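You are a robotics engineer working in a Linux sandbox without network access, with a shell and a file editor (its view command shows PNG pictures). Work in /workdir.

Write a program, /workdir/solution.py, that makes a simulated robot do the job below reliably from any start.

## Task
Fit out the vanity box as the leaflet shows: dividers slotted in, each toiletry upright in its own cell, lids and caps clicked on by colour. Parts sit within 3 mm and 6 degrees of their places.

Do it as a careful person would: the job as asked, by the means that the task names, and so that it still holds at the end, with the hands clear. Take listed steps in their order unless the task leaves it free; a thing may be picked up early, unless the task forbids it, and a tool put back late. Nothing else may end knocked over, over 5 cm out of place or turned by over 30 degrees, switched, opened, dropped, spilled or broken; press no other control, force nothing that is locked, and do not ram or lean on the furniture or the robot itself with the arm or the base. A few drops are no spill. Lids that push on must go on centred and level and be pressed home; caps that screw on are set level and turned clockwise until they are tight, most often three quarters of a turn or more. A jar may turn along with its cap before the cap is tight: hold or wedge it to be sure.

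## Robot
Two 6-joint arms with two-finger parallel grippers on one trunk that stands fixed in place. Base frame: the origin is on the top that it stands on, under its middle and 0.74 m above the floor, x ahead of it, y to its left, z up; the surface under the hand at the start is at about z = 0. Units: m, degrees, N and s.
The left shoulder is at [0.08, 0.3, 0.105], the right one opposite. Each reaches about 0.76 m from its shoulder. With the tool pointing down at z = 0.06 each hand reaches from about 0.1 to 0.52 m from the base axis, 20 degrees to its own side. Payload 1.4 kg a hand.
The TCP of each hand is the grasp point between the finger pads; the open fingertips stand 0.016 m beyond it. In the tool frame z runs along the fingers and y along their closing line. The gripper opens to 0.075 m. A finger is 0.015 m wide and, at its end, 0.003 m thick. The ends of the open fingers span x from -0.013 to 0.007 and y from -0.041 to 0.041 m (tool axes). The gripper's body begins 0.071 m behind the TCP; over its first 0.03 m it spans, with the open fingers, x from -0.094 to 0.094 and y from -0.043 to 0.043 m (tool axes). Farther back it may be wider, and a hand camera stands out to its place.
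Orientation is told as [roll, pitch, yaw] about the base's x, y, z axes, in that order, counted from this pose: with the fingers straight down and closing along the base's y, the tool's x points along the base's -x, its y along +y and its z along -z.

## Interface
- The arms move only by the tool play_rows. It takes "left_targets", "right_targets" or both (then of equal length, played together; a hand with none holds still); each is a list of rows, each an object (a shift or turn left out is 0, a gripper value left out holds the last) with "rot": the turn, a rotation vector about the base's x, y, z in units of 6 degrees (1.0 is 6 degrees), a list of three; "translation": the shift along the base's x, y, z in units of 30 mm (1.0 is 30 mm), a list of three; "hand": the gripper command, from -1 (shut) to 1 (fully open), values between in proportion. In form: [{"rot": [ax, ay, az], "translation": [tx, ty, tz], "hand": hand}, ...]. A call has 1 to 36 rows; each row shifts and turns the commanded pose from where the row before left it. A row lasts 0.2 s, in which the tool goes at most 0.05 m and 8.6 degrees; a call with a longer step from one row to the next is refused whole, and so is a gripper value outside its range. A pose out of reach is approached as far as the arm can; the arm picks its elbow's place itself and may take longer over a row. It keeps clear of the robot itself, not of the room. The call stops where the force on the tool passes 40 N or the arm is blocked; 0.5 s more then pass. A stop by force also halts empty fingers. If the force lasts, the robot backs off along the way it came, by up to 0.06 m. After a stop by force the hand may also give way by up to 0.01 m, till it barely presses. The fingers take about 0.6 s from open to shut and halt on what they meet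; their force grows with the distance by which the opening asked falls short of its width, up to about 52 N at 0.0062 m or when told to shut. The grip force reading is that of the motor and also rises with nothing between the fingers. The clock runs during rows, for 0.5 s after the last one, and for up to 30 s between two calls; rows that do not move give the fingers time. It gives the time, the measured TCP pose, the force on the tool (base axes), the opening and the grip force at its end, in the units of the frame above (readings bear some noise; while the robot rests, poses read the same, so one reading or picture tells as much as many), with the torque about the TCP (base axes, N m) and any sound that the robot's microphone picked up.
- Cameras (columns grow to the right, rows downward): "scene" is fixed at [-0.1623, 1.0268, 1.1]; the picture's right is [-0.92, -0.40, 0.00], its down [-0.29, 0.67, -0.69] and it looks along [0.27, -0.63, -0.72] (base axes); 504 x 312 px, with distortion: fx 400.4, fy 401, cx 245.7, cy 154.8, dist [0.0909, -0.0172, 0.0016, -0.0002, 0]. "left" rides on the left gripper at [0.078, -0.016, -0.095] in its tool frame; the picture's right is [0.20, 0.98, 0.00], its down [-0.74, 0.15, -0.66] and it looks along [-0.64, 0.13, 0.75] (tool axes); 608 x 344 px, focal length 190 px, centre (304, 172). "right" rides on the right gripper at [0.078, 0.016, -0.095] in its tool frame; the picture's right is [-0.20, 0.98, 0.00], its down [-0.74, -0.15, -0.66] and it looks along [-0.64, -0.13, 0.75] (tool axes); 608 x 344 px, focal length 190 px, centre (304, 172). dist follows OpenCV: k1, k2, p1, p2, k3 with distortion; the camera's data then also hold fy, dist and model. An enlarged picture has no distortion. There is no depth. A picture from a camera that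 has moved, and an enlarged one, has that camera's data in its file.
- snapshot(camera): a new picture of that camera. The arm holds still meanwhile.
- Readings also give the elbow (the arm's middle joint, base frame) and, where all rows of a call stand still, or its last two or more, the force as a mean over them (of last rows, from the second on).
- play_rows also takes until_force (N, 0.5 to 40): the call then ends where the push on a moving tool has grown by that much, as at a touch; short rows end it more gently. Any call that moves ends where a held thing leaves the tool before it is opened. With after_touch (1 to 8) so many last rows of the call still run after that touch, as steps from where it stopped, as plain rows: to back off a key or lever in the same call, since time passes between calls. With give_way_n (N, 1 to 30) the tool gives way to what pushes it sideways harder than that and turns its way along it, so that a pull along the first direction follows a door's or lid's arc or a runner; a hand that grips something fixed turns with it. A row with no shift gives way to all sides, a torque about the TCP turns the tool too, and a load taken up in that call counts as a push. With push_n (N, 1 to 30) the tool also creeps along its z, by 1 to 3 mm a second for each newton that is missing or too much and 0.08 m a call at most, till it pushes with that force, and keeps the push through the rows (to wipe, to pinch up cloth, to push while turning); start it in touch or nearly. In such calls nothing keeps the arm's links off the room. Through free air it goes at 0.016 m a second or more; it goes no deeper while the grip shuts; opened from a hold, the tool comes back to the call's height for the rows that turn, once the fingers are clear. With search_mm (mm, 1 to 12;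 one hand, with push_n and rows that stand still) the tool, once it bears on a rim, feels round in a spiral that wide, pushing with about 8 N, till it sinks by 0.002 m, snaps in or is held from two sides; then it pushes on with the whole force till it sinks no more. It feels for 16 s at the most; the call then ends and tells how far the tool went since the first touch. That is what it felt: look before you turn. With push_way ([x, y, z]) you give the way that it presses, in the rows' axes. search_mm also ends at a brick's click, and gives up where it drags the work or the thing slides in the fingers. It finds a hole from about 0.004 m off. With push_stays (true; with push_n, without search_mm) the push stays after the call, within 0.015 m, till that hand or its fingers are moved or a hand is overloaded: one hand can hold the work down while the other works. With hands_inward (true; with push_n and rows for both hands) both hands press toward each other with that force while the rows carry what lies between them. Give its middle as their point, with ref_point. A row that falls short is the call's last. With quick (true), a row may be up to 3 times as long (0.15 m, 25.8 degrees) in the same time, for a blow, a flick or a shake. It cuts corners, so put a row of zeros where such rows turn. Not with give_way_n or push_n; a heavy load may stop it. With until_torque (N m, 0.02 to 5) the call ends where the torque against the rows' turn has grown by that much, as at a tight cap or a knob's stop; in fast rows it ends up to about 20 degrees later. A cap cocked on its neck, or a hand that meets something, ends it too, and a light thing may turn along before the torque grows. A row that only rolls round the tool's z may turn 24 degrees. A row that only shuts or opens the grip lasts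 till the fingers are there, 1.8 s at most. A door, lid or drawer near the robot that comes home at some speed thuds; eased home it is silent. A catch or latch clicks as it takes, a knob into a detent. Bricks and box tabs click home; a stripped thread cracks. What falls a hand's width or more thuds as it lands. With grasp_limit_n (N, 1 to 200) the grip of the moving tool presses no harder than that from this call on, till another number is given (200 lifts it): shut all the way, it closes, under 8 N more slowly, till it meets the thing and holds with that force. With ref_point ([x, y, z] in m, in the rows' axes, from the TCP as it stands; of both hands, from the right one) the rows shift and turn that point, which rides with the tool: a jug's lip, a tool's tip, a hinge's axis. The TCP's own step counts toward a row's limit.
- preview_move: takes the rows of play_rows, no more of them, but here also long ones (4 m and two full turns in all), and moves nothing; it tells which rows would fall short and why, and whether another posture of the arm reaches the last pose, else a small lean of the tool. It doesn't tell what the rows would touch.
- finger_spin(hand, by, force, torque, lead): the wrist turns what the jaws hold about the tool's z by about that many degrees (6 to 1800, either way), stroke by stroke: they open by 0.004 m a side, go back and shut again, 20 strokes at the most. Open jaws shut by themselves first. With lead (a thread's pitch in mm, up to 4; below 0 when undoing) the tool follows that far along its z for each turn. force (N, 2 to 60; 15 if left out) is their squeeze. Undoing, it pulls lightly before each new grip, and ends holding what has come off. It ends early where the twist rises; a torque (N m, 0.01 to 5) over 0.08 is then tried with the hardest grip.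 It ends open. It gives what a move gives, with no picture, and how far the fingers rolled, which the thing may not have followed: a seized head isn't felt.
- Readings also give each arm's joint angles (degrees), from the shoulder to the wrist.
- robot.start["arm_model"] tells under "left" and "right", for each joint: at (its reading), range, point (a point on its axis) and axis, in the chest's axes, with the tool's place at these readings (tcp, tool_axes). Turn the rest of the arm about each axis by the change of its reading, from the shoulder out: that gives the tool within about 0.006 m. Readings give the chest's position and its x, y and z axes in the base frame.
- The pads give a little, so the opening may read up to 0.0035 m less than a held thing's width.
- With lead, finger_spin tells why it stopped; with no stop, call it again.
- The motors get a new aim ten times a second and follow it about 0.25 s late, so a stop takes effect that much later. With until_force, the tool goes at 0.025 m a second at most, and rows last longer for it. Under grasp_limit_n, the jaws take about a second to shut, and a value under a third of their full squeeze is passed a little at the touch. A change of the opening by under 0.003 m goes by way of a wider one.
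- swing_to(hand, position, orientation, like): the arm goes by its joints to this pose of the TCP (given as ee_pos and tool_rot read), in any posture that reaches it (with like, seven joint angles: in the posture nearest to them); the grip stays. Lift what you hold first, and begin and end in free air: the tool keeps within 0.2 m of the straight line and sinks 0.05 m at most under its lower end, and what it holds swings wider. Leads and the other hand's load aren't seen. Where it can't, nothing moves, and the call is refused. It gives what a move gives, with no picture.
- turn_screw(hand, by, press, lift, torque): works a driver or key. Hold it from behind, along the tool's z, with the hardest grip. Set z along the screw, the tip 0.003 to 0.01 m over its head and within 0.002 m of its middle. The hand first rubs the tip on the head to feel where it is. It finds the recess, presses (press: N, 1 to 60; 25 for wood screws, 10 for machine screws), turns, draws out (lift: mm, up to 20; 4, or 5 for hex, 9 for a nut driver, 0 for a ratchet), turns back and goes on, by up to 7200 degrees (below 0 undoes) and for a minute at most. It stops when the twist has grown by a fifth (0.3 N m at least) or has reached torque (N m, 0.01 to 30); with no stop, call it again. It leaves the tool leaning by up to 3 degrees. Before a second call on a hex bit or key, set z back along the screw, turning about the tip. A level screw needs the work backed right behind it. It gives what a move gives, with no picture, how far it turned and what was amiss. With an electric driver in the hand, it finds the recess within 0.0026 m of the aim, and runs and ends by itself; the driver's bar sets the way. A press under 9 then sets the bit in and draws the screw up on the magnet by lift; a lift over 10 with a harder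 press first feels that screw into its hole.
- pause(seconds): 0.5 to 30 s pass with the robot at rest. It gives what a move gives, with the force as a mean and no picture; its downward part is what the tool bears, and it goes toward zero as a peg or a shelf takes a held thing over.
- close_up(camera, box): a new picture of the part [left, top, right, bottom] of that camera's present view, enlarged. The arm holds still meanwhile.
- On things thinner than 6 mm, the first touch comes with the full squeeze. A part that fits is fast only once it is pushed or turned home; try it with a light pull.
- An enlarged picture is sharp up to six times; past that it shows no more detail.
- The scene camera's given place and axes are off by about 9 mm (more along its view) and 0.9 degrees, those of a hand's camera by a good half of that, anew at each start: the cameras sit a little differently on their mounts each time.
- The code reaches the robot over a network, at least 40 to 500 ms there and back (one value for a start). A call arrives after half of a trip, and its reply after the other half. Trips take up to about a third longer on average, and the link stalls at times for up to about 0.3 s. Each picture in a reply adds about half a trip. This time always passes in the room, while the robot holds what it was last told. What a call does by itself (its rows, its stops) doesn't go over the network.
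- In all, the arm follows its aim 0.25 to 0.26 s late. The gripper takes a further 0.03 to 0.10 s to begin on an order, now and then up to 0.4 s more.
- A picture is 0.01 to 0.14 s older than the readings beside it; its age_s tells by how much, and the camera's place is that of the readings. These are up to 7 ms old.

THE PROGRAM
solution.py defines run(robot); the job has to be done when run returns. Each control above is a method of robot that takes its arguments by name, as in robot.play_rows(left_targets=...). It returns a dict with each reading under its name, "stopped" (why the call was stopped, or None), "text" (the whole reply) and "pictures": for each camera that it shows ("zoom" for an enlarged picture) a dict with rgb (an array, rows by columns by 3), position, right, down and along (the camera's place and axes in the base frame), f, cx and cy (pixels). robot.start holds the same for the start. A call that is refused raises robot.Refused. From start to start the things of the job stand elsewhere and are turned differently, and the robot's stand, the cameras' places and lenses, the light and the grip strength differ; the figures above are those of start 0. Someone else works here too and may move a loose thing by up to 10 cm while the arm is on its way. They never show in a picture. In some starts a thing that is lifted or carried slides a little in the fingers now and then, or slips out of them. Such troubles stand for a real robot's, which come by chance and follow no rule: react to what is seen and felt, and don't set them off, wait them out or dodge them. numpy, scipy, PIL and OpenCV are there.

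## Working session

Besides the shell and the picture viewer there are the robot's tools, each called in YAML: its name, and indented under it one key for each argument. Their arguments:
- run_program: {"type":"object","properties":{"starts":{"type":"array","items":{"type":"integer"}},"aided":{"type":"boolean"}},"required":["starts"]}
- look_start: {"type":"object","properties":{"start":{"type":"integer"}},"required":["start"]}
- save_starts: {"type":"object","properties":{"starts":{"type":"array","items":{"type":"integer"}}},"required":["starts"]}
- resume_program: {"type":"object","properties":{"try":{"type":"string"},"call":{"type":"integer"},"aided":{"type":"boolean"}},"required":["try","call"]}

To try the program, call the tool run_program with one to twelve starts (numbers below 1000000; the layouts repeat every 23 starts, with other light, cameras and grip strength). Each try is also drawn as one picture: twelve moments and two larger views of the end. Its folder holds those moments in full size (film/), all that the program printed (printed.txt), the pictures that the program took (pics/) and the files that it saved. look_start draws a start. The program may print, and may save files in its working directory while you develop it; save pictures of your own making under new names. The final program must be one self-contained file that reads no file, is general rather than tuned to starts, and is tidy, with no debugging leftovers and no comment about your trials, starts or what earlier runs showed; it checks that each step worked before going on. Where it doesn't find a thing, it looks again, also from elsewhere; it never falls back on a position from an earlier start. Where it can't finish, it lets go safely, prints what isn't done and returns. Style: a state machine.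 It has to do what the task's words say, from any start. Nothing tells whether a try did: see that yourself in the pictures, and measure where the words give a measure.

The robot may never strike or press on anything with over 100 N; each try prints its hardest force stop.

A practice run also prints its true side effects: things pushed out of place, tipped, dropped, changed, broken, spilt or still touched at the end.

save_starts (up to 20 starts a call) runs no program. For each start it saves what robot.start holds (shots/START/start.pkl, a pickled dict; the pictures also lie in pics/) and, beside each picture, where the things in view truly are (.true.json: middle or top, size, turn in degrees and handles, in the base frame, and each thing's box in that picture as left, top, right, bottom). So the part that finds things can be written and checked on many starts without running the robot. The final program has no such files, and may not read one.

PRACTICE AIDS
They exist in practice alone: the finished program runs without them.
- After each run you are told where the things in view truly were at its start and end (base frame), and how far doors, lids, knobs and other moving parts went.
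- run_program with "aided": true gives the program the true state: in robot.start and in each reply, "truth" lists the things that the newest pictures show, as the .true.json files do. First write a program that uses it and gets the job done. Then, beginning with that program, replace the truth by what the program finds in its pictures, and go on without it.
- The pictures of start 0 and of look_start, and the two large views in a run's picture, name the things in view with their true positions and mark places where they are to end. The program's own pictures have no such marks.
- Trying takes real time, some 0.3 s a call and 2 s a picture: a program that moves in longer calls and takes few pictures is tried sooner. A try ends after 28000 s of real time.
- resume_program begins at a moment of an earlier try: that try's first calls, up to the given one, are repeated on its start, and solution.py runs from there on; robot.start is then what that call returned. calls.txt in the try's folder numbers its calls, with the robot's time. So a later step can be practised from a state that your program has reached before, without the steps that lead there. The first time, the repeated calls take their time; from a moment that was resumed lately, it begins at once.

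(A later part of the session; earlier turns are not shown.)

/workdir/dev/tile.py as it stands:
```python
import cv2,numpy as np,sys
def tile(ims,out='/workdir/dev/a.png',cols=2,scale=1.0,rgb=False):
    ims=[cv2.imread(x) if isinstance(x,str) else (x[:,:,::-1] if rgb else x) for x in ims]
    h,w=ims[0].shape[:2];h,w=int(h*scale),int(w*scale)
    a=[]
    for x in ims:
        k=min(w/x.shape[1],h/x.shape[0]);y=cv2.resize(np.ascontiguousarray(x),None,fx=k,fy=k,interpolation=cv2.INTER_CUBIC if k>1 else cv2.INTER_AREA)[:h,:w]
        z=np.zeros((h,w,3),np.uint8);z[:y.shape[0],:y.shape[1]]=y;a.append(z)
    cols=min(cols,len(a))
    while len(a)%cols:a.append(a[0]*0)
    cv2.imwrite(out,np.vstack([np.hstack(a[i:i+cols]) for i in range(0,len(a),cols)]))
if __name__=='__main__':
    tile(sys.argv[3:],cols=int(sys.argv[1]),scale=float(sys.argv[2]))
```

run_program:
  starts: [150,151,152,153,154,155,156,157]

```text
start 150: the program ran to its end; ended at 1826 s after 1155 calls; force stops 0; side effects: none; picture: runs/053_start150/film.png
truly, at the start (base frame, m): vanity box middle [0.362, 0.118, 0.023], turned -162.0 degrees; long divider middle [0.195, 0.436, 0.025], turned -87.0 degrees; short divider middle [0.295, 0.441, 0.025], turned -87.0 degrees; long divider middle [0.245, 0.438, 0.025], turned -87.0 degrees; short divider middle [0.345, 0.443, 0.025], turned -87.0 degrees; rose water bottle middle [0.382, 0.571, 0.05], turned 103.0 degrees; hair oil bottle middle [0.467, 0.506, 0.055], turned -62.0 degrees; talc tin middle [0.254, 0.25, 0.022], turned -12.0 degrees; cotton bud tub middle [0.166, 0.046, 0.04], turned 163.0 degrees; sandal soap carton middle [0.491, -0.181, 0.041], turned 171.0 degrees; henna carton middle [0.533, -0.303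, 0.042], turned -51.0 degrees; cold cream pot middle [0.309, -0.057, 0.036], turned -25.0 degrees; balm pot middle [0.543, -0.394, 0.028], turned 51.0 degrees; face clay pot middle [0.425, -0.256, 0.036], turned -70.0 degrees; rose water cap middle [0.326, -0.356, 0.01], turned 76.0 degrees; hair oil cap middle [0.279, -0.155, 0.018], turned -27.0 degrees
truly, at the end (base frame, m): vanity box middle [0.362, 0.118, 0.023], turned -162.0 degrees; long divider middle [0.371, 0.091, 0.027], turned -162.0 degrees; short divider middle [0.392, 0.128, 0.027], turned 108.0 degrees; long divider middle [0.353, 0.145, 0.027], turned -162.0 degrees; short divider middle [0.332, 0.109, 0.027], turned 108.0 degrees; rose water bottle middle [0.439, 0.083, 0.052], turned 16.0 degrees; hair oil bottle middle [0.379, 0.064, 0.057], turned -131.0 degrees; talc tin middle [0.32, 0.046, 0.061], turned 82.0 degrees; cotton bud tub middle [0.421, 0.137, 0.05], turned -134.0 degrees; sandal soap carton middle [0.362, 0.118, 0.043], turned -163.0 degrees; henna carton middle [0.302, 0.099, 0.048], turned 17.0 degrees; cold cream pot middle [0.405, 0.192, 0.038], turned 109.0 degrees; balm pot middle [0.345, 0.172, 0.038], turned -56.0 degrees; face clay pot middle [0.284, 0.154, 0.038], turned 4.0 degrees; rose water cap middle [0.439, 0.083, 0.092], turned 94.0 degrees; hair oil cap middle [0.379, 0.064, 0.102], turned -1.0 degrees
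The vanity box is fitted out.

start 151: the program ran to its end; ended at 1414 s after 989 calls; force stops 0; side effects: none; picture: runs/053_start151/film.png
truly, at the start (base frame, m): vanity box middle [0.337, -0.043, 0.023], turned -88.0 degrees; long divider middle [0.213, 0.235, 0.025], turned -90.0 degrees; short divider middle [0.313, 0.235, 0.025], turned -90.0 degrees; long divider middle [0.263, 0.235, 0.025], turned -90.0 degrees; short divider middle [0.363, 0.235, 0.025], turned -90.0 degrees; rose water bottle middle [0.629, 0.281, 0.042], turned 177.0 degrees; hair oil bottle middle [0.471, 0.429, 0.047], turned -21.0 degrees; talc tin middle [0.561, 0.241, 0.051], turned 14.0 degrees; cotton bud tub middle [0.28, -0.19, 0.041], turned -168.0 degrees; sandal soap carton middle [0.431, -0.357, 0.041], turned -179.0 degrees; henna carton middle [0.61, -0.311, 0.038], turned 40.0 degrees; cold cream pot middle [0.272, -0.579, 0.028], turned 161.0 degrees; balm pot middle [0.112, 0.001, 0.028], turned -26.0 degrees; face clay pot middle [0.648, -0.423, 0.028], turned -99.0 degrees; rose water cap middle [0.287, -0.463, 0.018], turned -39.0 degrees; hair oil cap middle [0.308, -0.339, 0.018], turned 129.0 degrees
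truly, at the end (base frame, m): vanity box middle [0.337, -0.043, 0.023], turned -88.0 degrees; long divider middle [0.365, -0.042, 0.027], turned -89.0 degrees; short divider middle [0.336, -0.012, 0.027], turned 2.0 degrees; long divider middle [0.308, -0.044, 0.027], turned -88.0 degrees; short divider middle [0.338, -0.075, 0.027], turned 2.0 degrees; rose water bottle middle [0.391, 0.021, 0.052], turned 120.0 degrees; hair oil bottle middle [0.393, -0.043, 0.057], turned -94.0 degrees; talc tin middle [0.395, -0.106, 0.061], turned -70.0 degrees; cotton bud tub middle [0.336, 0.021, 0.05], turned 116.0 degrees; sandal soap carton middle [0.337, -0.043, 0.043], turned -88.0 degrees; henna carton middle [0.338, -0.107, 0.048], turned 91.0 degrees; cold cream pot middle [0.278, 0.018, 0.038], turned -97.0 degrees; balm pot middle [0.28, -0.044, 0.038], turned -131.0 degrees; face clay pot middle [0.283, -0.107, 0.038], turned -40.0 degrees; rose water cap middle [0.391, 0.021, 0.092], turned 66.0 degrees; hair oil cap middle [0.393, -0.043, 0.102], turned 51.0 degrees
The vanity box is fitted out.

start 152: the program ran to its end; ended at 1564 s after 1080 calls; force stops 0; side effects: none; picture: runs/053_start152/film.png
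truly, at the start (base frame, m): vanity box middle [0.347, -0.164, 0.023], turned 175.0 degrees; long divider middle [0.201, 0.147, 0.025], turned -91.0 degrees; short divider middle [0.301, 0.145, 0.025], turned -91.0 degrees; long divider middle [0.251, 0.146, 0.025], turned -91.0 degrees; short divider middle [0.351, 0.144, 0.025], turned -91.0 degrees; rose water bottle middle [0.644, 0.18, 0.042], turned -97.0 degrees; hair oil bottle middle [0.326, -0.022, 0.047], turned 89.0 degrees; talc tin middle [0.161, -0.096, 0.051], turned -105.0 degrees; cotton bud tub middle [0.461, -0.345, 0.048], turned 32.0 degrees; sandal soap carton middle [0.488, -0.585, 0.041], turned 24.0 degrees; henna carton middle [0.558, -0.385, 0.038], turned -60.0 degrees; cold cream pot middle [0.412, -0.62, 0.032], turned 87.0 degrees; balm pot middle [0.148, -0.268, 0.028], turned 105.0 degrees; face clay pot middle [0.225, -0.538, 0.036], turned -129.0 degrees; rose water cap middle [0.366, -0.694, 0.01], turned 166.0 degrees; hair oil cap middle [0.335, -0.483, 0.018], turned 95.0 degrees
truly, at the end (base frame, m): vanity box middle [0.347, -0.164, 0.023], turned 175.0 degrees; long divider middle [0.345, -0.192, 0.027], turned 175.0 degrees; short divider middle [0.378, -0.166, 0.027], turned -95.0 degrees; long divider middle [0.35, -0.136, 0.027], turned 175.0 degrees; short divider middle [0.316, -0.161, 0.027], turned -95.0 degrees; rose water bottle middle [0.405, -0.225, 0.052], turned -74.0 degrees; hair oil bottle middle [0.342, -0.22, 0.057], turned -10.0 degrees; talc tin middle [0.28, -0.215, 0.061], turned -173.0 degrees; cotton bud tub middle [0.409, -0.169, 0.05], turned 107.0 degrees; sandal soap carton middle [0.347, -0.165, 0.043], turned 175.0 degrees; henna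 carton middle [0.284, -0.158, 0.048], turned -4.0 degrees; cold cream pot middle [0.414, -0.112, 0.038], turned 140.0 degrees; balm pot middle [0.351, -0.107, 0.038], turned -113.0 degrees; face clay pot middle [0.289, -0.102, 0.038], turned -45.0 degrees; rose water cap middle [0.405, -0.225, 0.092], turned -97.0 degrees; hair oil cap middle [0.342, -0.22, 0.102], turned 170.0 degrees
carry, rose water bottle: stopped in row 25 (left hand): the held thing left the tool; the commanded pose is now the measured one
grasp, rose water bottle: the robot would not get there
grasp, rose water cap: the fingers do not get round it
The vanity box is fitted out.

start 153: the program ran to its end; ended at 1873 s after 1079 calls; force stops 0; side effects: none; picture: runs/053_start153/film.png
truly, at the start (base frame, m): vanity box middle [0.312, -0.202, 0.023], turned -166.0 degrees; long divider middle [0.156, 0.094, 0.025], turned -86.0 degrees; short divider middle [0.256, 0.1, 0.025], turned -86.0 degrees; long divider middle [0.206, 0.097, 0.025], turned -86.0 degrees; short divider middle [0.306, 0.103, 0.025], turned -86.0 degrees; rose water bottle middle [0.429, 0.169, 0.05], turned 47.0 degrees; hair oil bottle middle [0.039, 0.104, 0.021], turned -93.0 degrees; talc tin middle [0.273, -0.031, 0.059], turned -147.0 degrees; cotton bud tub middle [0.508, -0.486, 0.022], turned -97.0 degrees; sandal soap carton middle [0.262, -0.731, 0.033], turned -96.0 degrees; henna carton middle [0.328, -0.58, 0.046], turned -84.0 degrees; cold cream pot middle [0.037, -0.479, 0.028], turned -126.0 degrees; balm pot middle [0.475, -0.597, 0.031], turned 172.0 degrees; face clay pot middle [0.341, -0.398, 0.036], turned -163.0 degrees; rose water cap middle [0.269,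 -0.599, 0.018], turned -168.0 degrees; hair oil cap middle [0.306, -0.46, 0.018], turned -47.0 degrees
truly, at the end (base frame, m): vanity box middle [0.312, -0.201, 0.023], turned -166.0 degrees; long divider middle [0.319, -0.229, 0.027], turned -166.0 degrees; short divider middle [0.343, -0.194, 0.027], turned -76.0 degrees; long divider middle [0.306, -0.173, 0.027], turned -166.0 degrees; short divider middle [0.282, -0.209, 0.027], turned -76.0 degrees; rose water bottle middle [0.387, -0.242, 0.052], turned -39.0 degrees; hair oil bottle middle [0.326, -0.257, 0.057], turned 127.0 degrees; talc tin middle [0.266, -0.271, 0.061], turned 174.0 degrees; cotton bud tub middle [0.373, -0.186, 0.05], turned 161.0 degrees; sandal soap carton middle [0.312, -0.201, 0.043], turned 14.0 degrees; henna carton middle [0.25, -0.216, 0.048], turned 14.0 degrees; cold cream pot middle [0.36, -0.131, 0.038], turned 54.0 degrees; balm pot middle [0.298, -0.147, 0.038], turned 154.0 degrees; face clay pot middle [0.238, -0.162, 0.038], turned 91.0 degrees; rose water cap middle [0.387, -0.242, 0.092], turned 106.0 degrees; hair oil cap middle [0.326, -0.257, 0.102], turned 93.0 degrees
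stand_in, hair oil bottle: as it is held, there is no room for the fingers
The vanity box is fitted out.

start 154: the program ran to its end; ended at 1751 s after 1086 calls; force stops 0; side effects: none; picture: runs/053_start154/film.png
truly, at the start (base frame, m): vanity box middle [0.315, 0.206, 0.023], turned -95.0 degrees; long divider middle [0.163, 0.485, 0.025], turned -90.0 degrees; short divider middle [0.263, 0.485, 0.025], turned -90.0 degrees; long divider middle [0.213, 0.485, 0.025], turned -90.0 degrees; short divider middle [0.313, 0.485, 0.025], turned -90.0 degrees; rose water bottle middle [0.351, 0.393, 0.05], turned -92.0 degrees; hair oil bottle middle [0.073, 0.488, 0.047], turned -119.0 degrees; talc tin middle [0.589, 0.465, 0.051], turned -84.0 degrees; cotton bud tub middle [0.101, 0.039, 0.04], turned 92.0 degrees; sandal soap carton middle [0.432, -0.335, 0.033], turned 179.0 degrees; henna carton middle [0.37, 0.043, 0.042], turned -95.0 degrees; cold cream pot middle [0.135, -0.214, 0.036], turned -126.0 degrees; balm pot middle [0.079, -0.074, 0.028], turned 136.0 degrees; face clay pot middle [0.508, -0.222, 0.028], turned 60.0 degrees; rose water cap middle [0.26, -0.241, 0.018], turned -59.0 degrees; cold cream lid middle [0.175, -0.025, 0.015], turned -90.0 degrees
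truly, at the end (base frame, m): vanity box middle [0.302, 0.208, 0.023], turned -93.0 degrees; long divider middle [0.331, 0.206, 0.027], turned 87.0 degrees; short divider middle [0.304, 0.24, 0.027], turned 177.0 degrees; long divider middle [0.274, 0.21, 0.027], turned 87.0 degrees; short divider middle [0.301, 0.177, 0.027], turned 177.0 degrees; rose water bottle middle [0.362, 0.268, 0.052], turned -131.0 degrees; hair oil bottle middle [0.359, 0.205, 0.057], turned 56.0 degrees; talc tin middle [0.356, 0.142, 0.061], turned 174.0 degrees; cotton bud tub middle [0.305, 0.272, 0.05], turned -65.0 degrees; sandal soap carton middle [0.302, 0.208, 0.043], turned -93.0 degrees; henna carton middle [0.297, 0.145, 0.048], turned -93.0 degrees; cold cream pot middle [0.249, 0.274, 0.038], turned -94.0 degrees; balm pot middle [0.245, 0.212, 0.038], turned -4.0 degrees; face clay pot middle [0.243, 0.149, 0.038], turned 75.0 degrees; rose water cap middle [0.362, 0.268, 0.092], turned -24.0 degrees; hair oil cap middle [0.359, 0.205, 0.102], turned -57.0 degrees
slot_in, short divider: it sticks in its slots
recover, short divider: something holds the hand back
The vanity box is fitted out.

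start 155: the program ran to its end; ended at 1572 s after 990 calls; force stops 0; side effects: none; picture: runs/053_start155/film.png
truly, at the start (base frame, m): vanity box middle [0.325, 0.132, 0.023], turned 109.0 degrees; long divider middle [0.213, 0.435, 0.025], turned -90.0 degrees; short divider middle [0.313, 0.435, 0.025], turned -90.0 degrees; long divider middle [0.263, 0.435, 0.025], turned -90.0 degrees; short divider middle [0.363, 0.435, 0.025], turned -90.0 degrees; rose water bottle middle [0.47, 0.368, 0.05], turned -161.0 degrees; hair oil bottle middle [0.358, 0.645, 0.021], turned -180.0 degrees; talc tin middle [0.561, 0.611, 0.051], turned 138.0 degrees; cotton bud tub middle [0.425, -0.053, 0.048], turned -75.0 degrees; sandal soap carton middle [0.355, -0.135, 0.041], turned 118.0 degrees; henna carton middle [0.475, -0.161, 0.046], turned 179.0 degrees; cold cream pot middle [0.355, -0.334, 0.028], turned -33.0 degrees; balm pot middle [0.337, -0.055, 0.036], turned 96.0 degrees; face clay pot middle [0.583, -0.219, 0.028], turned 60.0 degrees; rose water cap middle [0.162, -0.33, 0.01], turned 133.0 degrees; hair oil cap middle [0.29, -0.129, 0.018], turned 153.0 degrees
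truly, at the end (base frame, m): vanity box middle [0.325, 0.132, 0.023], turned 109.0 degrees; long divider middle [0.298, 0.123, 0.027], turned 109.0 degrees; short divider middle [0.335, 0.102, 0.027], turned -161.0 degrees; long divider middle [0.352, 0.141, 0.027], turned 109.0 degrees; short divider middle [0.315, 0.162, 0.027], turned -161.0 degrees; rose water bottle middle [0.291, 0.054, 0.052], turned 92.0 degrees; hair oil bottle middle [0.271, 0.114, 0.057], turned 24.0 degrees; talc tin middle [0.25, 0.174, 0.061], turned 19.0 degrees; cotton bud tub middle [0.345, 0.072, 0.05], turned -70.0 degrees; sandal soap carton middle [0.325, 0.132, 0.043], turned 108.0 degrees; henna carton middle [0.305, 0.193, 0.048], turned 111.0 degrees; cold cream pot middle [0.398, 0.091, 0.038], turned -146.0 degrees; balm pot middle [0.379, 0.149, 0.038], turned -58.0 degrees; face clay pot middle [0.358, 0.21, 0.038], turned -56.0 degrees; rose water cap middle [0.291, 0.054, 0.092], turned 152.0 degrees; hair oil cap middle [0.271, 0.114, 0.102], turned 172.0 degrees
The vanity box is fitted out.

start 156: the program ran to its end; ended at 1458 s after 1039 calls; force stops 0; side effects: none; picture: runs/053_start156/film.png
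truly, at the start (base frame, m): vanity box middle [0.374, 0.119, 0.023], turned -175.0 degrees; long divider middle [0.199, 0.425, 0.025], turned -93.0 degrees; short divider middle [0.299, 0.421, 0.025], turned -93.0 degrees; long divider middle [0.249, 0.423, 0.025], turned -93.0 degrees; short divider middle [0.349, 0.419, 0.025], turned -93.0 degrees; rose water bottle middle [0.498, 0.615, 0.042], turned 62.0 degrees; hair oil bottle middle [0.326, 0.236, 0.048], turned 105.0 degrees; talc tin middle [0.312, 0.613, 0.022], turned 178.0 degrees; cotton bud tub middle [0.616, -0.224, 0.04], turned 115.0 degrees; sandal soap carton middle [0.293, -0.195, 0.041], turned 30.0 degrees; henna carton middle [0.33, -0.384, 0.038], turned -16.0 degrees; cold cream pot middle [0.406, -0.041, 0.036], turned -110.0 degrees; balm pot middle [0.564, -0.387, 0.028], turned 114.0 degrees; face clay pot middle [0.16, -0.237, 0.031], turned -155.0 degrees; rose water cap middle [0.298, -0.255, 0.018], turned -90.0 degrees; hair oil cap middle [0.281, -0.101, 0.018], turned -159.0 degrees
truly, at the end (base frame, m): vanity box middle [0.374, 0.119, 0.023], turned -175.0 degrees; long divider middle [0.377, 0.09, 0.027], turned -175.0 degrees; short divider middle [0.406, 0.121, 0.027], turned 95.0 degrees; long divider middle [0.372, 0.147, 0.027], turned -175.0 degrees; short divider middle [0.343, 0.116, 0.027], turned 95.0 degrees; rose water bottle middle [0.441, 0.068, 0.052], turned -16.0 degrees; hair oil bottle middle [0.378, 0.062, 0.057], turned -166.0 degrees; talc tin middle [0.317, 0.057, 0.061], turned 140.0 degrees; cotton bud tub middle [0.436, 0.125, 0.05], turned -170.0 degrees; sandal soap carton middle [0.374, 0.119, 0.043], turned 5.0 degrees; henna carton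 middle [0.311, 0.112, 0.048], turned -175.0 degrees; cold cream pot middle [0.433, 0.18, 0.038], turned 100.0 degrees; balm pot middle [0.369, 0.176, 0.038], turned -15.0 degrees; face clay pot middle [0.308, 0.171, 0.038], turned -117.0 degrees; rose water cap middle [0.441, 0.068, 0.092], turned -139.0 degrees; hair oil cap middle [0.378, 0.062, 0.102], turned 87.0 degrees
The vanity box is fitted out.

start 157: the program ran to its end; ended at 1499 s after 1074 calls; force stops 0; side effects: none; picture: runs/053_start157/film.png
truly, at the start (base frame, m): vanity box middle [0.278, 0.041, 0.023], turned -105.0 degrees; long divider middle [0.213, 0.335, 0.025], turned -90.0 degrees; short divider middle [0.313, 0.335, 0.025], turned -90.0 degrees; long divider middle [0.263, 0.335, 0.025], turned -90.0 degrees; short divider middle [0.363, 0.335, 0.025], turned -90.0 degrees; rose water bottle middle [0.376, 0.548, 0.021], turned -3.0 degrees; hair oil bottle middle [0.475, 0.152, 0.047], turned -40.0 degrees; talc tin middle [0.129, 0.213, 0.051], turned 177.0 degrees; cotton bud tub middle [0.402, -0.242, 0.048], turned -43.0 degrees; sandal soap carton middle [0.383, -0.46, 0.033], turned 179.0 degrees; henna carton middle [0.501, -0.296, 0.046], turned -105.0 degrees; cold cream pot middle [0.389, -0.153, 0.036], turned 110.0 degrees; balm pot middle [0.262, -0.174, 0.036], turned 120.0 degrees; face clay pot middle [0.202, -0.322, 0.036], turned 93.0 degrees; rose water cap middle [0.319, -0.353, 0.018], turned -41.0 degrees; hair oil cap middle [0.314, -0.236, 0.018], turned -173.0 degrees
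truly, at the end (base frame, m): vanity box middle [0.278, 0.041, 0.023], turned -105.0 degrees; long divider middle [0.306, 0.033, 0.027], turned 75.0 degrees; short divider middle [0.286, 0.071, 0.027], turned 165.0 degrees; long divider middle [0.251, 0.048, 0.027], turned 75.0 degrees; short divider middle [0.269, 0.01, 0.027], turned -15.0 degrees; rose water bottle middle [0.35, 0.087, 0.052], turned -144.0 degrees; hair oil bottle middle [0.332, 0.026, 0.057], turned -113.0 degrees; talc tin middle [0.317, -0.033, 0.061], turned 25.0 degrees; cotton bud tub middle [0.293, 0.101, 0.05], turned -136.0 degrees; sandal soap carton middle [0.279, 0.04, 0.043], turned -106.0 degrees; henna carton middle [0.261, -0.02, 0.048], turned 74.0 degrees; cold cream pot middle [0.24, 0.116, 0.038], turned 103.0 degrees; balm pot middle [0.223, 0.056, 0.038], turned -166.0 degrees; face clay pot middle [0.206, -0.006, 0.038], turned -88.0 degrees; rose water cap middle [0.35, 0.087, 0.092], turned 34.0 degrees; hair oil cap middle [0.332, 0.026, 0.102], turned -113.0 degrees
carry, rose water bottle: stopped in row 17 (right hand): the held thing left the tool; the commanded pose is now the measured one
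carry, henna carton: stopped in row 14 (right hand): the held thing left the tool; the commanded pose is now the measured one
The vanity box is fitted out.
```

```bash
cd /workdir/dev; cat sc2.py | head -30; python3 sc2.py <<'EOF'
148|323 181 27|309 207 -153 294 167 117 335 156 -153 351 196 117|241 204 297 232 353 260 266 153 321 181 378 210 293 103 348 132 404 160
149|366 55 178|364 26 178 397 54 88 367 83 178 334 56 88|426 -6 364 -2 302 0 429 53 365 55 302 56 431 109 368 112 305 115
150|362 118 -162|371 91 -162 392 128 108 353 145 -162 332 109 108|439 83 379 64 320 46 421 137 362 118 302 99 405 192 345 172 284 154
151|337 -43 -88|365 -42 -89 336 -12 2 308 -44 -88 338 -75 2|391 21 393 -43 395 -106 336 21 337 -43 338 -107 278 18 280 -44 283 -107
152|347 -164 175|345 -192 175 378 -166 -95 350 -136 175 316 -161 -95|405 -225 342 -220 280 -215 409 -169 347 -165 284 -158 414 -112 351 -107 289 -102
153|312 -201 -166|319 -229 -166 343 -194 -76 306 -173 -166 282 -209 -76|387 -242 326 -257 266 -271 373 -186 312 -201 250 -216 360 -131 298 -147 238 -162
154|302 208 -93|331 206 87 304 240 177 274 210 87 301 177 177|362 268 359 205 356 142 305 272 302 208 297 145 249 274 245 212 243 149
155|325 132 109|298 123 109 335 102 -161 352 141 109 315 162 -161|291 54 271 114 250 174 345 72 325 132 305 193 398 91 379 149 358 210
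156|374 119 -175|377 90 -175 406 121 95 372 147 -175 343 116 95|441 68 378 62 317 57 436 125 374 119 311 112 433 180 369 176 308 171
157|278 41 -105|306 33 75 286 71 165 251 48 75 269 10 -15|350 87 332 26 317 -33 293 101 279 40 261 -20 240 116 223 56 206 -6
143|302 -1 107|275 -9 -73 311 -31 -163 329 8 -73 292 29 -163|267 -77 247 -18 228 42 320 -61 301 0 282 60 373 -43 356 15 337 76
144|384 -78 4|383 -50 4 353 -80 -87 386 -106 4 416 -76 -86|318 -25 380 -21 444 -18 321 -82 384 -78 447 -76 325 -139 387 -134 450 -131
145|364 69 161|355 42 161 394 59 71 374 96 161 334 79 -109|404 -6 345 16 286 36 424 48 364 68 305 91 442 104 383 122 324 144
146|377 12 -87|405 14 93 375 43 -177 348 11 93 379 -19 -177|430 78 434 15 437 -48 374 75 377 12 380 -51 317 71 320 10 323 -54
EOF
cat endviews.py; python3 endviews.py '053_start*'; cp a.png a53.png; python3 endviews.py '049_start14[89]'; cp a.png a49.png
```

```text
"""Scores pasted end positions: start | box x y yaw | 4 dividers x y yaw | rose oil talc tub soap henna cream balm clay as x y (mm); '-' if not listed."""
import sys,numpy as np
cells=[(-1,1),(0,1),(1,1),(-1,0),(0,0),(1,0),(-1,-1),(0,-1),(1,-1)]
for line in sys.stdin:
    if not line.strip(): continue
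    s,b,d,p=line.split('|');x,y,a=map(float,b.split());D=np.array(d.split(),float).reshape(4,3)
    P=np.array([np.nan if t=='-' else float(t) for t in p.split()]).reshape(9,2)
    t=np.radians(a);R=np.array([[np.cos(t),-np.sin(t)],[np.sin(t),np.cos(t)]])
    e=np.linalg.norm((P-[x,y])@R-np.array(cells)*[63,57],axis=1)
    L=np.abs((D[:,:2]-[x,y])@R);ed=np.linalg.norm(L-[(0,28.5),(31.5,0),(0,28.5),(31.5,0)],axis=1)
    print(s,'worst toiletry %.1f'%np.nanmax(e),'worst divider %.1f'%ed.max(),'divider turn',np.abs((D[:,2]-a+45)%90-45).max(),e.round(1))
148 worst toiletry 2.0 worst divider 1.2 divider turn 0.0 [0.8 0.2 0.5 1.1 2.  1.2 1.4 2.  1.6]
149 worst toiletry 2.1 worst divider 1.1 divider turn 0.0 [2.1 0.  1.  0.2 1.  1.6 0.8 0.  0.8]
150 worst toiletry 1.7 worst divider 0.7 divider turn 0.0 [0.6 0.6 1.7 1.  0.  0.5 0.8 0.6 1.3]
151 worst toiletry 2.3 worst divider 0.5 divider turn 1.0 [1.2 2.2 2.3 1.6 0.  1.6 0.2 1.  1.2]
152 worst toiletry 1.3 worst divider 0.8 divider turn 0.0 [1.3 0.8 0.8 0.9 1.  0.6 1.  1.  0.3]
153 worst toiletry 1.4 worst divider 1.0 divider turn 0.0 [0.9 0.7 1.4 0.3 0.  0.9 0.9 1.3 1.4]
154 worst toiletry 1.7 worst divider 0.8 divider turn 0.0 [0.2 0.1 0.4 1.1 0.  1.7 0.6 1.  1.5]
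155 worst toiletry 1.6 worst divider 0.3 divider turn 0.0 [0.6 0.6 1.2 0.7 0.  1.5 1.4 1.6 0.4]
156 worst toiletry 1.9 worst divider 1.0 divider turn 0.0 [0.8 1.  0.8 0.9 0.  1.5 1.8 0.2 1.9]
157 worst toiletry 1.6 worst divider 1.0 divider turn 0.0 [0.6 1.1 1.6 1.6 1.4 0.7 1.  0.3 1.1]
143 worst toiletry 2.5 worst divider 0.8 divider turn 0.0 [1.4 0.6 1.2 0.5 1.4 1.8 2.5 0.8 1.1]
144 worst toiletry 2.4 worst divider 1.1 divider turn 1.0 [1.  0.1 1.7 0.4 0.  2.4 0.3 1.3 1. ]
145 worst toiletry 1.6 worst divider 0.7 divider turn 0.0 [1.2 1.  0.4 0.7 1.  1.6 1.6 1.  1.2]
146 worst toiletry 1.0 worst divider 0.7 divider turn 0.0 [0.6 0.1 0.2 0.3 0.  0.3 1.  1.  0.4]
"""endviews.py RUNGLOB: one of the review's enlarged pictures for each run."""
import sys,glob,cv2,numpy as np,re
from tile import tile
ims=[]
for d in sorted(glob.glob('/workdir/runs/'+sys.argv[1])):
    fs=sorted(glob.glob(d+'/pics/*.png')+glob.glob(d+'/pics/*.jpg'),key=lambda f:int(re.match(r'\d+',f.split('/')[-1])[0]))
    i=cv2.imread(fs[-int(sys.argv[2]) if len(sys.argv)>2 else -1]);s=min(500/i.shape[1],284/i.shape[0]);i=cv2.resize(i,None,fx=s,fy=s,interpolation=cv2.INTER_AREA)
    c=np.zeros((284,500,3),np.uint8);c[:i.shape[0],:i.shape[1]]=np.uint8(255*(i[:284,:500]/255)**.7);cv2.putText(c,d.split('start')[-1],(5,20),0,.7,(255,255,0),2);ims.append(c[...,::-1])
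tile(ims,cols=3,rgb=True)
```

View /workdir/dev/a53.png

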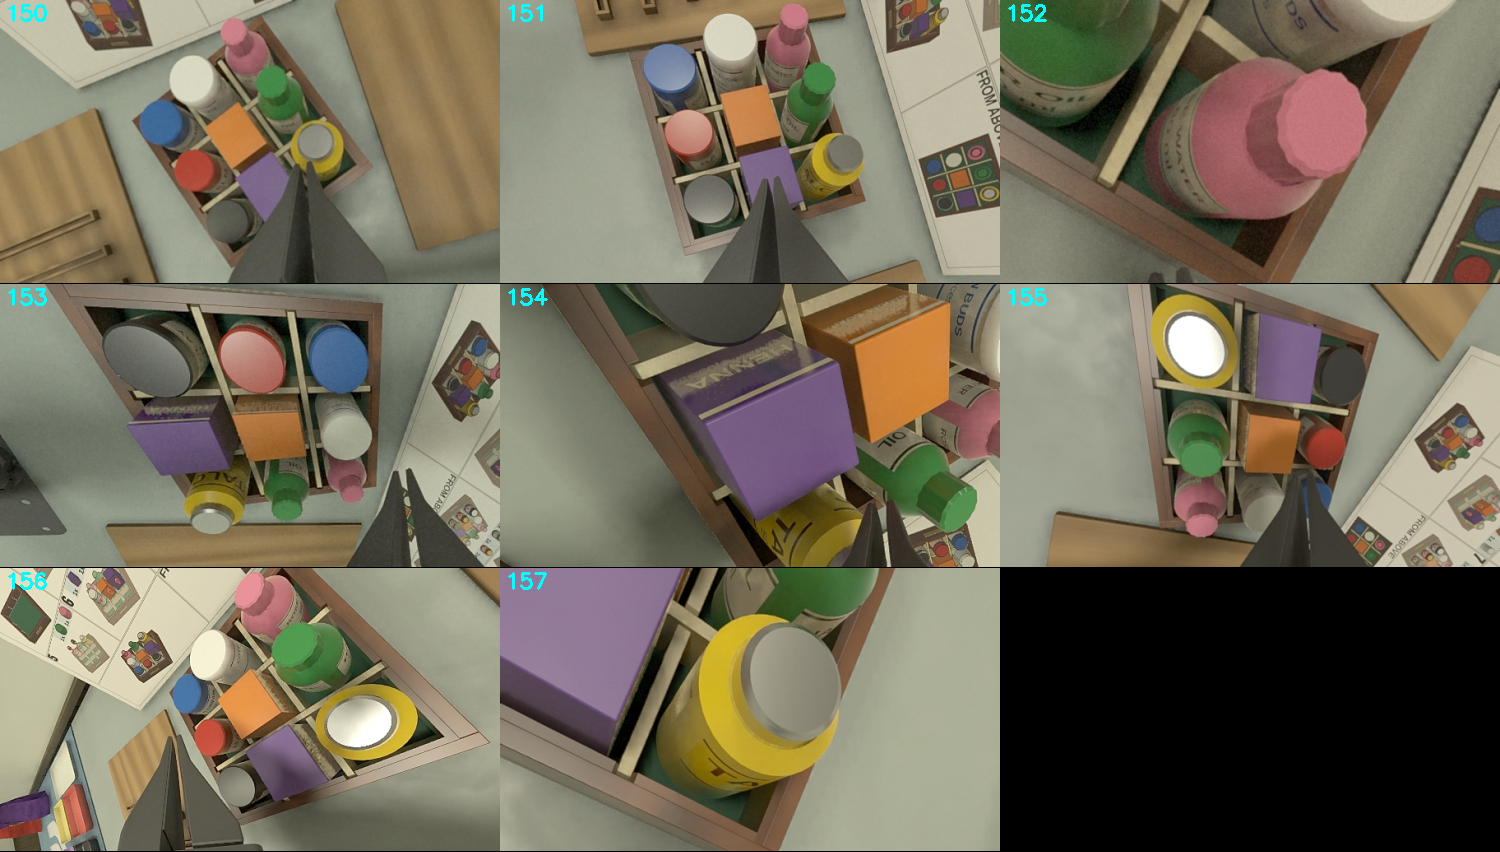

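View /workdir/dev/a49.png

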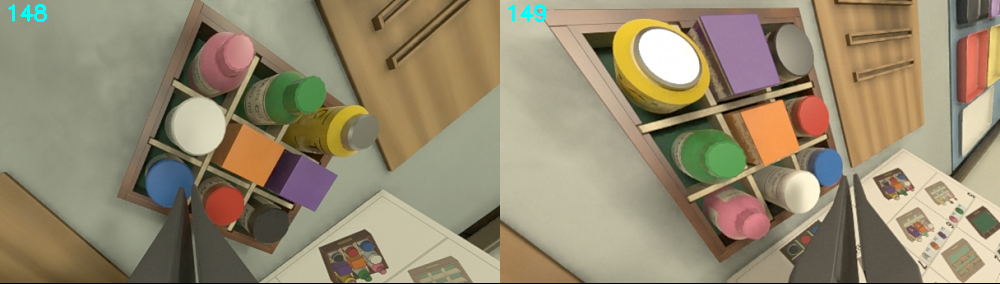

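```bash
cd /workdir/dev; python3 - <<'EOF'
import glob,cv2,numpy as np,re
rows=[]
for s in (152,154,157):
    fs=sorted(glob.glob(f'/workdir/runs/053_start{s}/pics/*.png'),key=lambda f:int(re.match(r'\d+',f.split('/')[-1])[0]))
    ims=[]
    for k in (5,7,9):
        i=cv2.resize(cv2.imread(fs[-k]),(440,250),interpolation=cv2.INTER_AREA);i=np.uint8(255*(i/255)**.7);cv2.putText(i,str(s),(5,20),0,.7,(0,255,255),2);ims.append(i)
    rows.append(np.hstack(ims))
cv2.imwrite('a.png',np.vstack(rows))
EOF
cd ..; cmp solution.py runs/053_start150/solution.py && echo same; grep -n "say(\|checkpoint\|# dev\|truth\|open(\|pickle\|imwrite" solution.py; grep -n "print(" solution.py; sed -n 1,32p solution.py; grep -n "#" solution.py | grep -i "start\|trial\|run \|earlier" | head
```

```text
same
1440:    """How far the hand and forearm stay from the rest of the robot: as the robot reckons by its motors, and in truth."""
2446:                print(f"{state.__name__}, {self.part.name if self.part else 'the table'}: {trouble}")
2584:    def read_print(self):
2931:        print("Not done: " + ", ".join(missing) if missing else "The vanity box is fitted out.")
"""Fits out the vanity box: dividers, toiletries, caps and lids, in the leaflet's order.

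Known shapes are fitted to the edges in the hand cameras' pictures, grasps and paths are planned
against those shapes, and a state machine (at the end of the file) takes each part to its place
and checks it there.
"""
import itertools
from contextlib import suppress
from functools import cached_property, lru_cache

import cv2
import numpy as np
from scipy.linalg import block_diag
from scipy.optimize import least_squares
from scipy.spatial import ConvexHull
from scipy.spatial.distance import cdist
from scipy.spatial.transform import Rotation

MM = 0.001
DEG = np.pi / 180
EX, EY, EZ = np.eye(3)
COMPASS = np.array([EX, EY, -EX, -EY])
SIDES = {"left": 1, "right": -1}


# ---------------------------------------------------------------- poses (4 x 4 matrices)

def unit(v):
    v = np.asarray(v, float)
    return v / np.maximum(np.linalg.norm(v, axis=-1, keepdims=True), 1e-12)
```

View /workdir/dev/a.png

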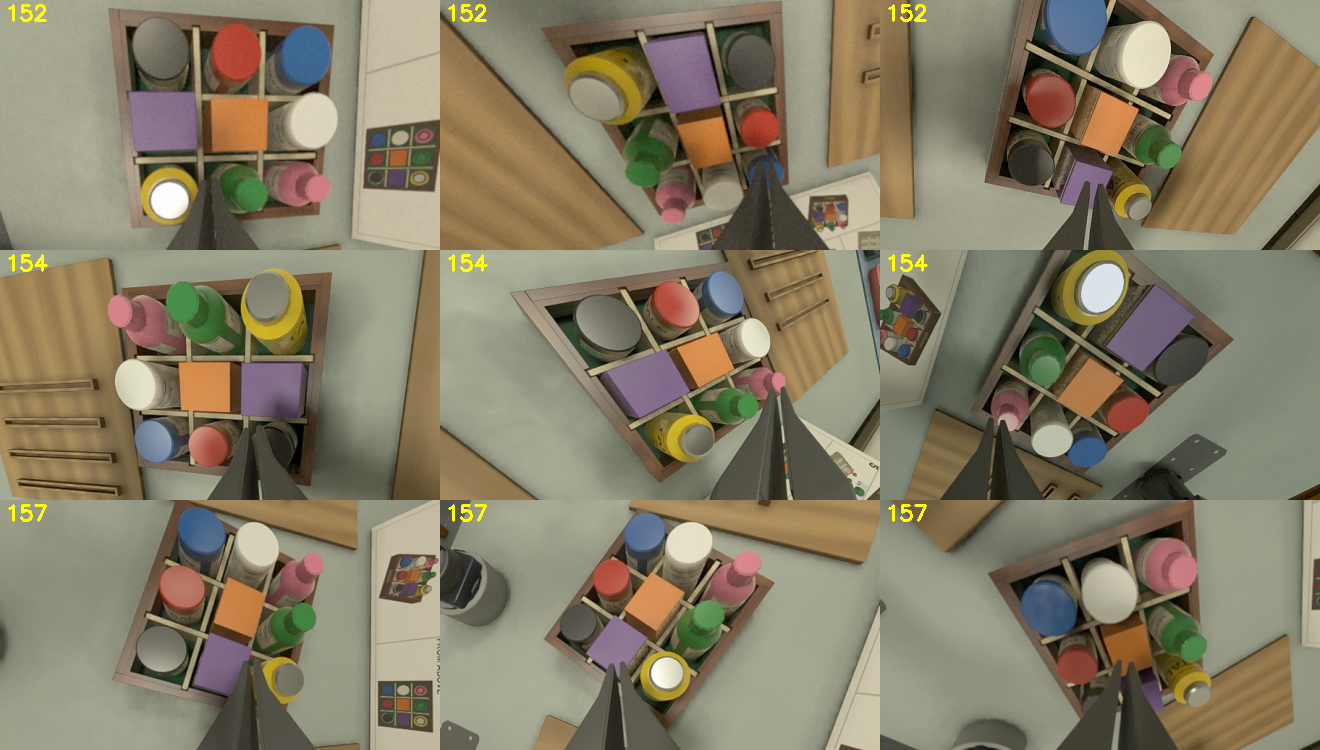

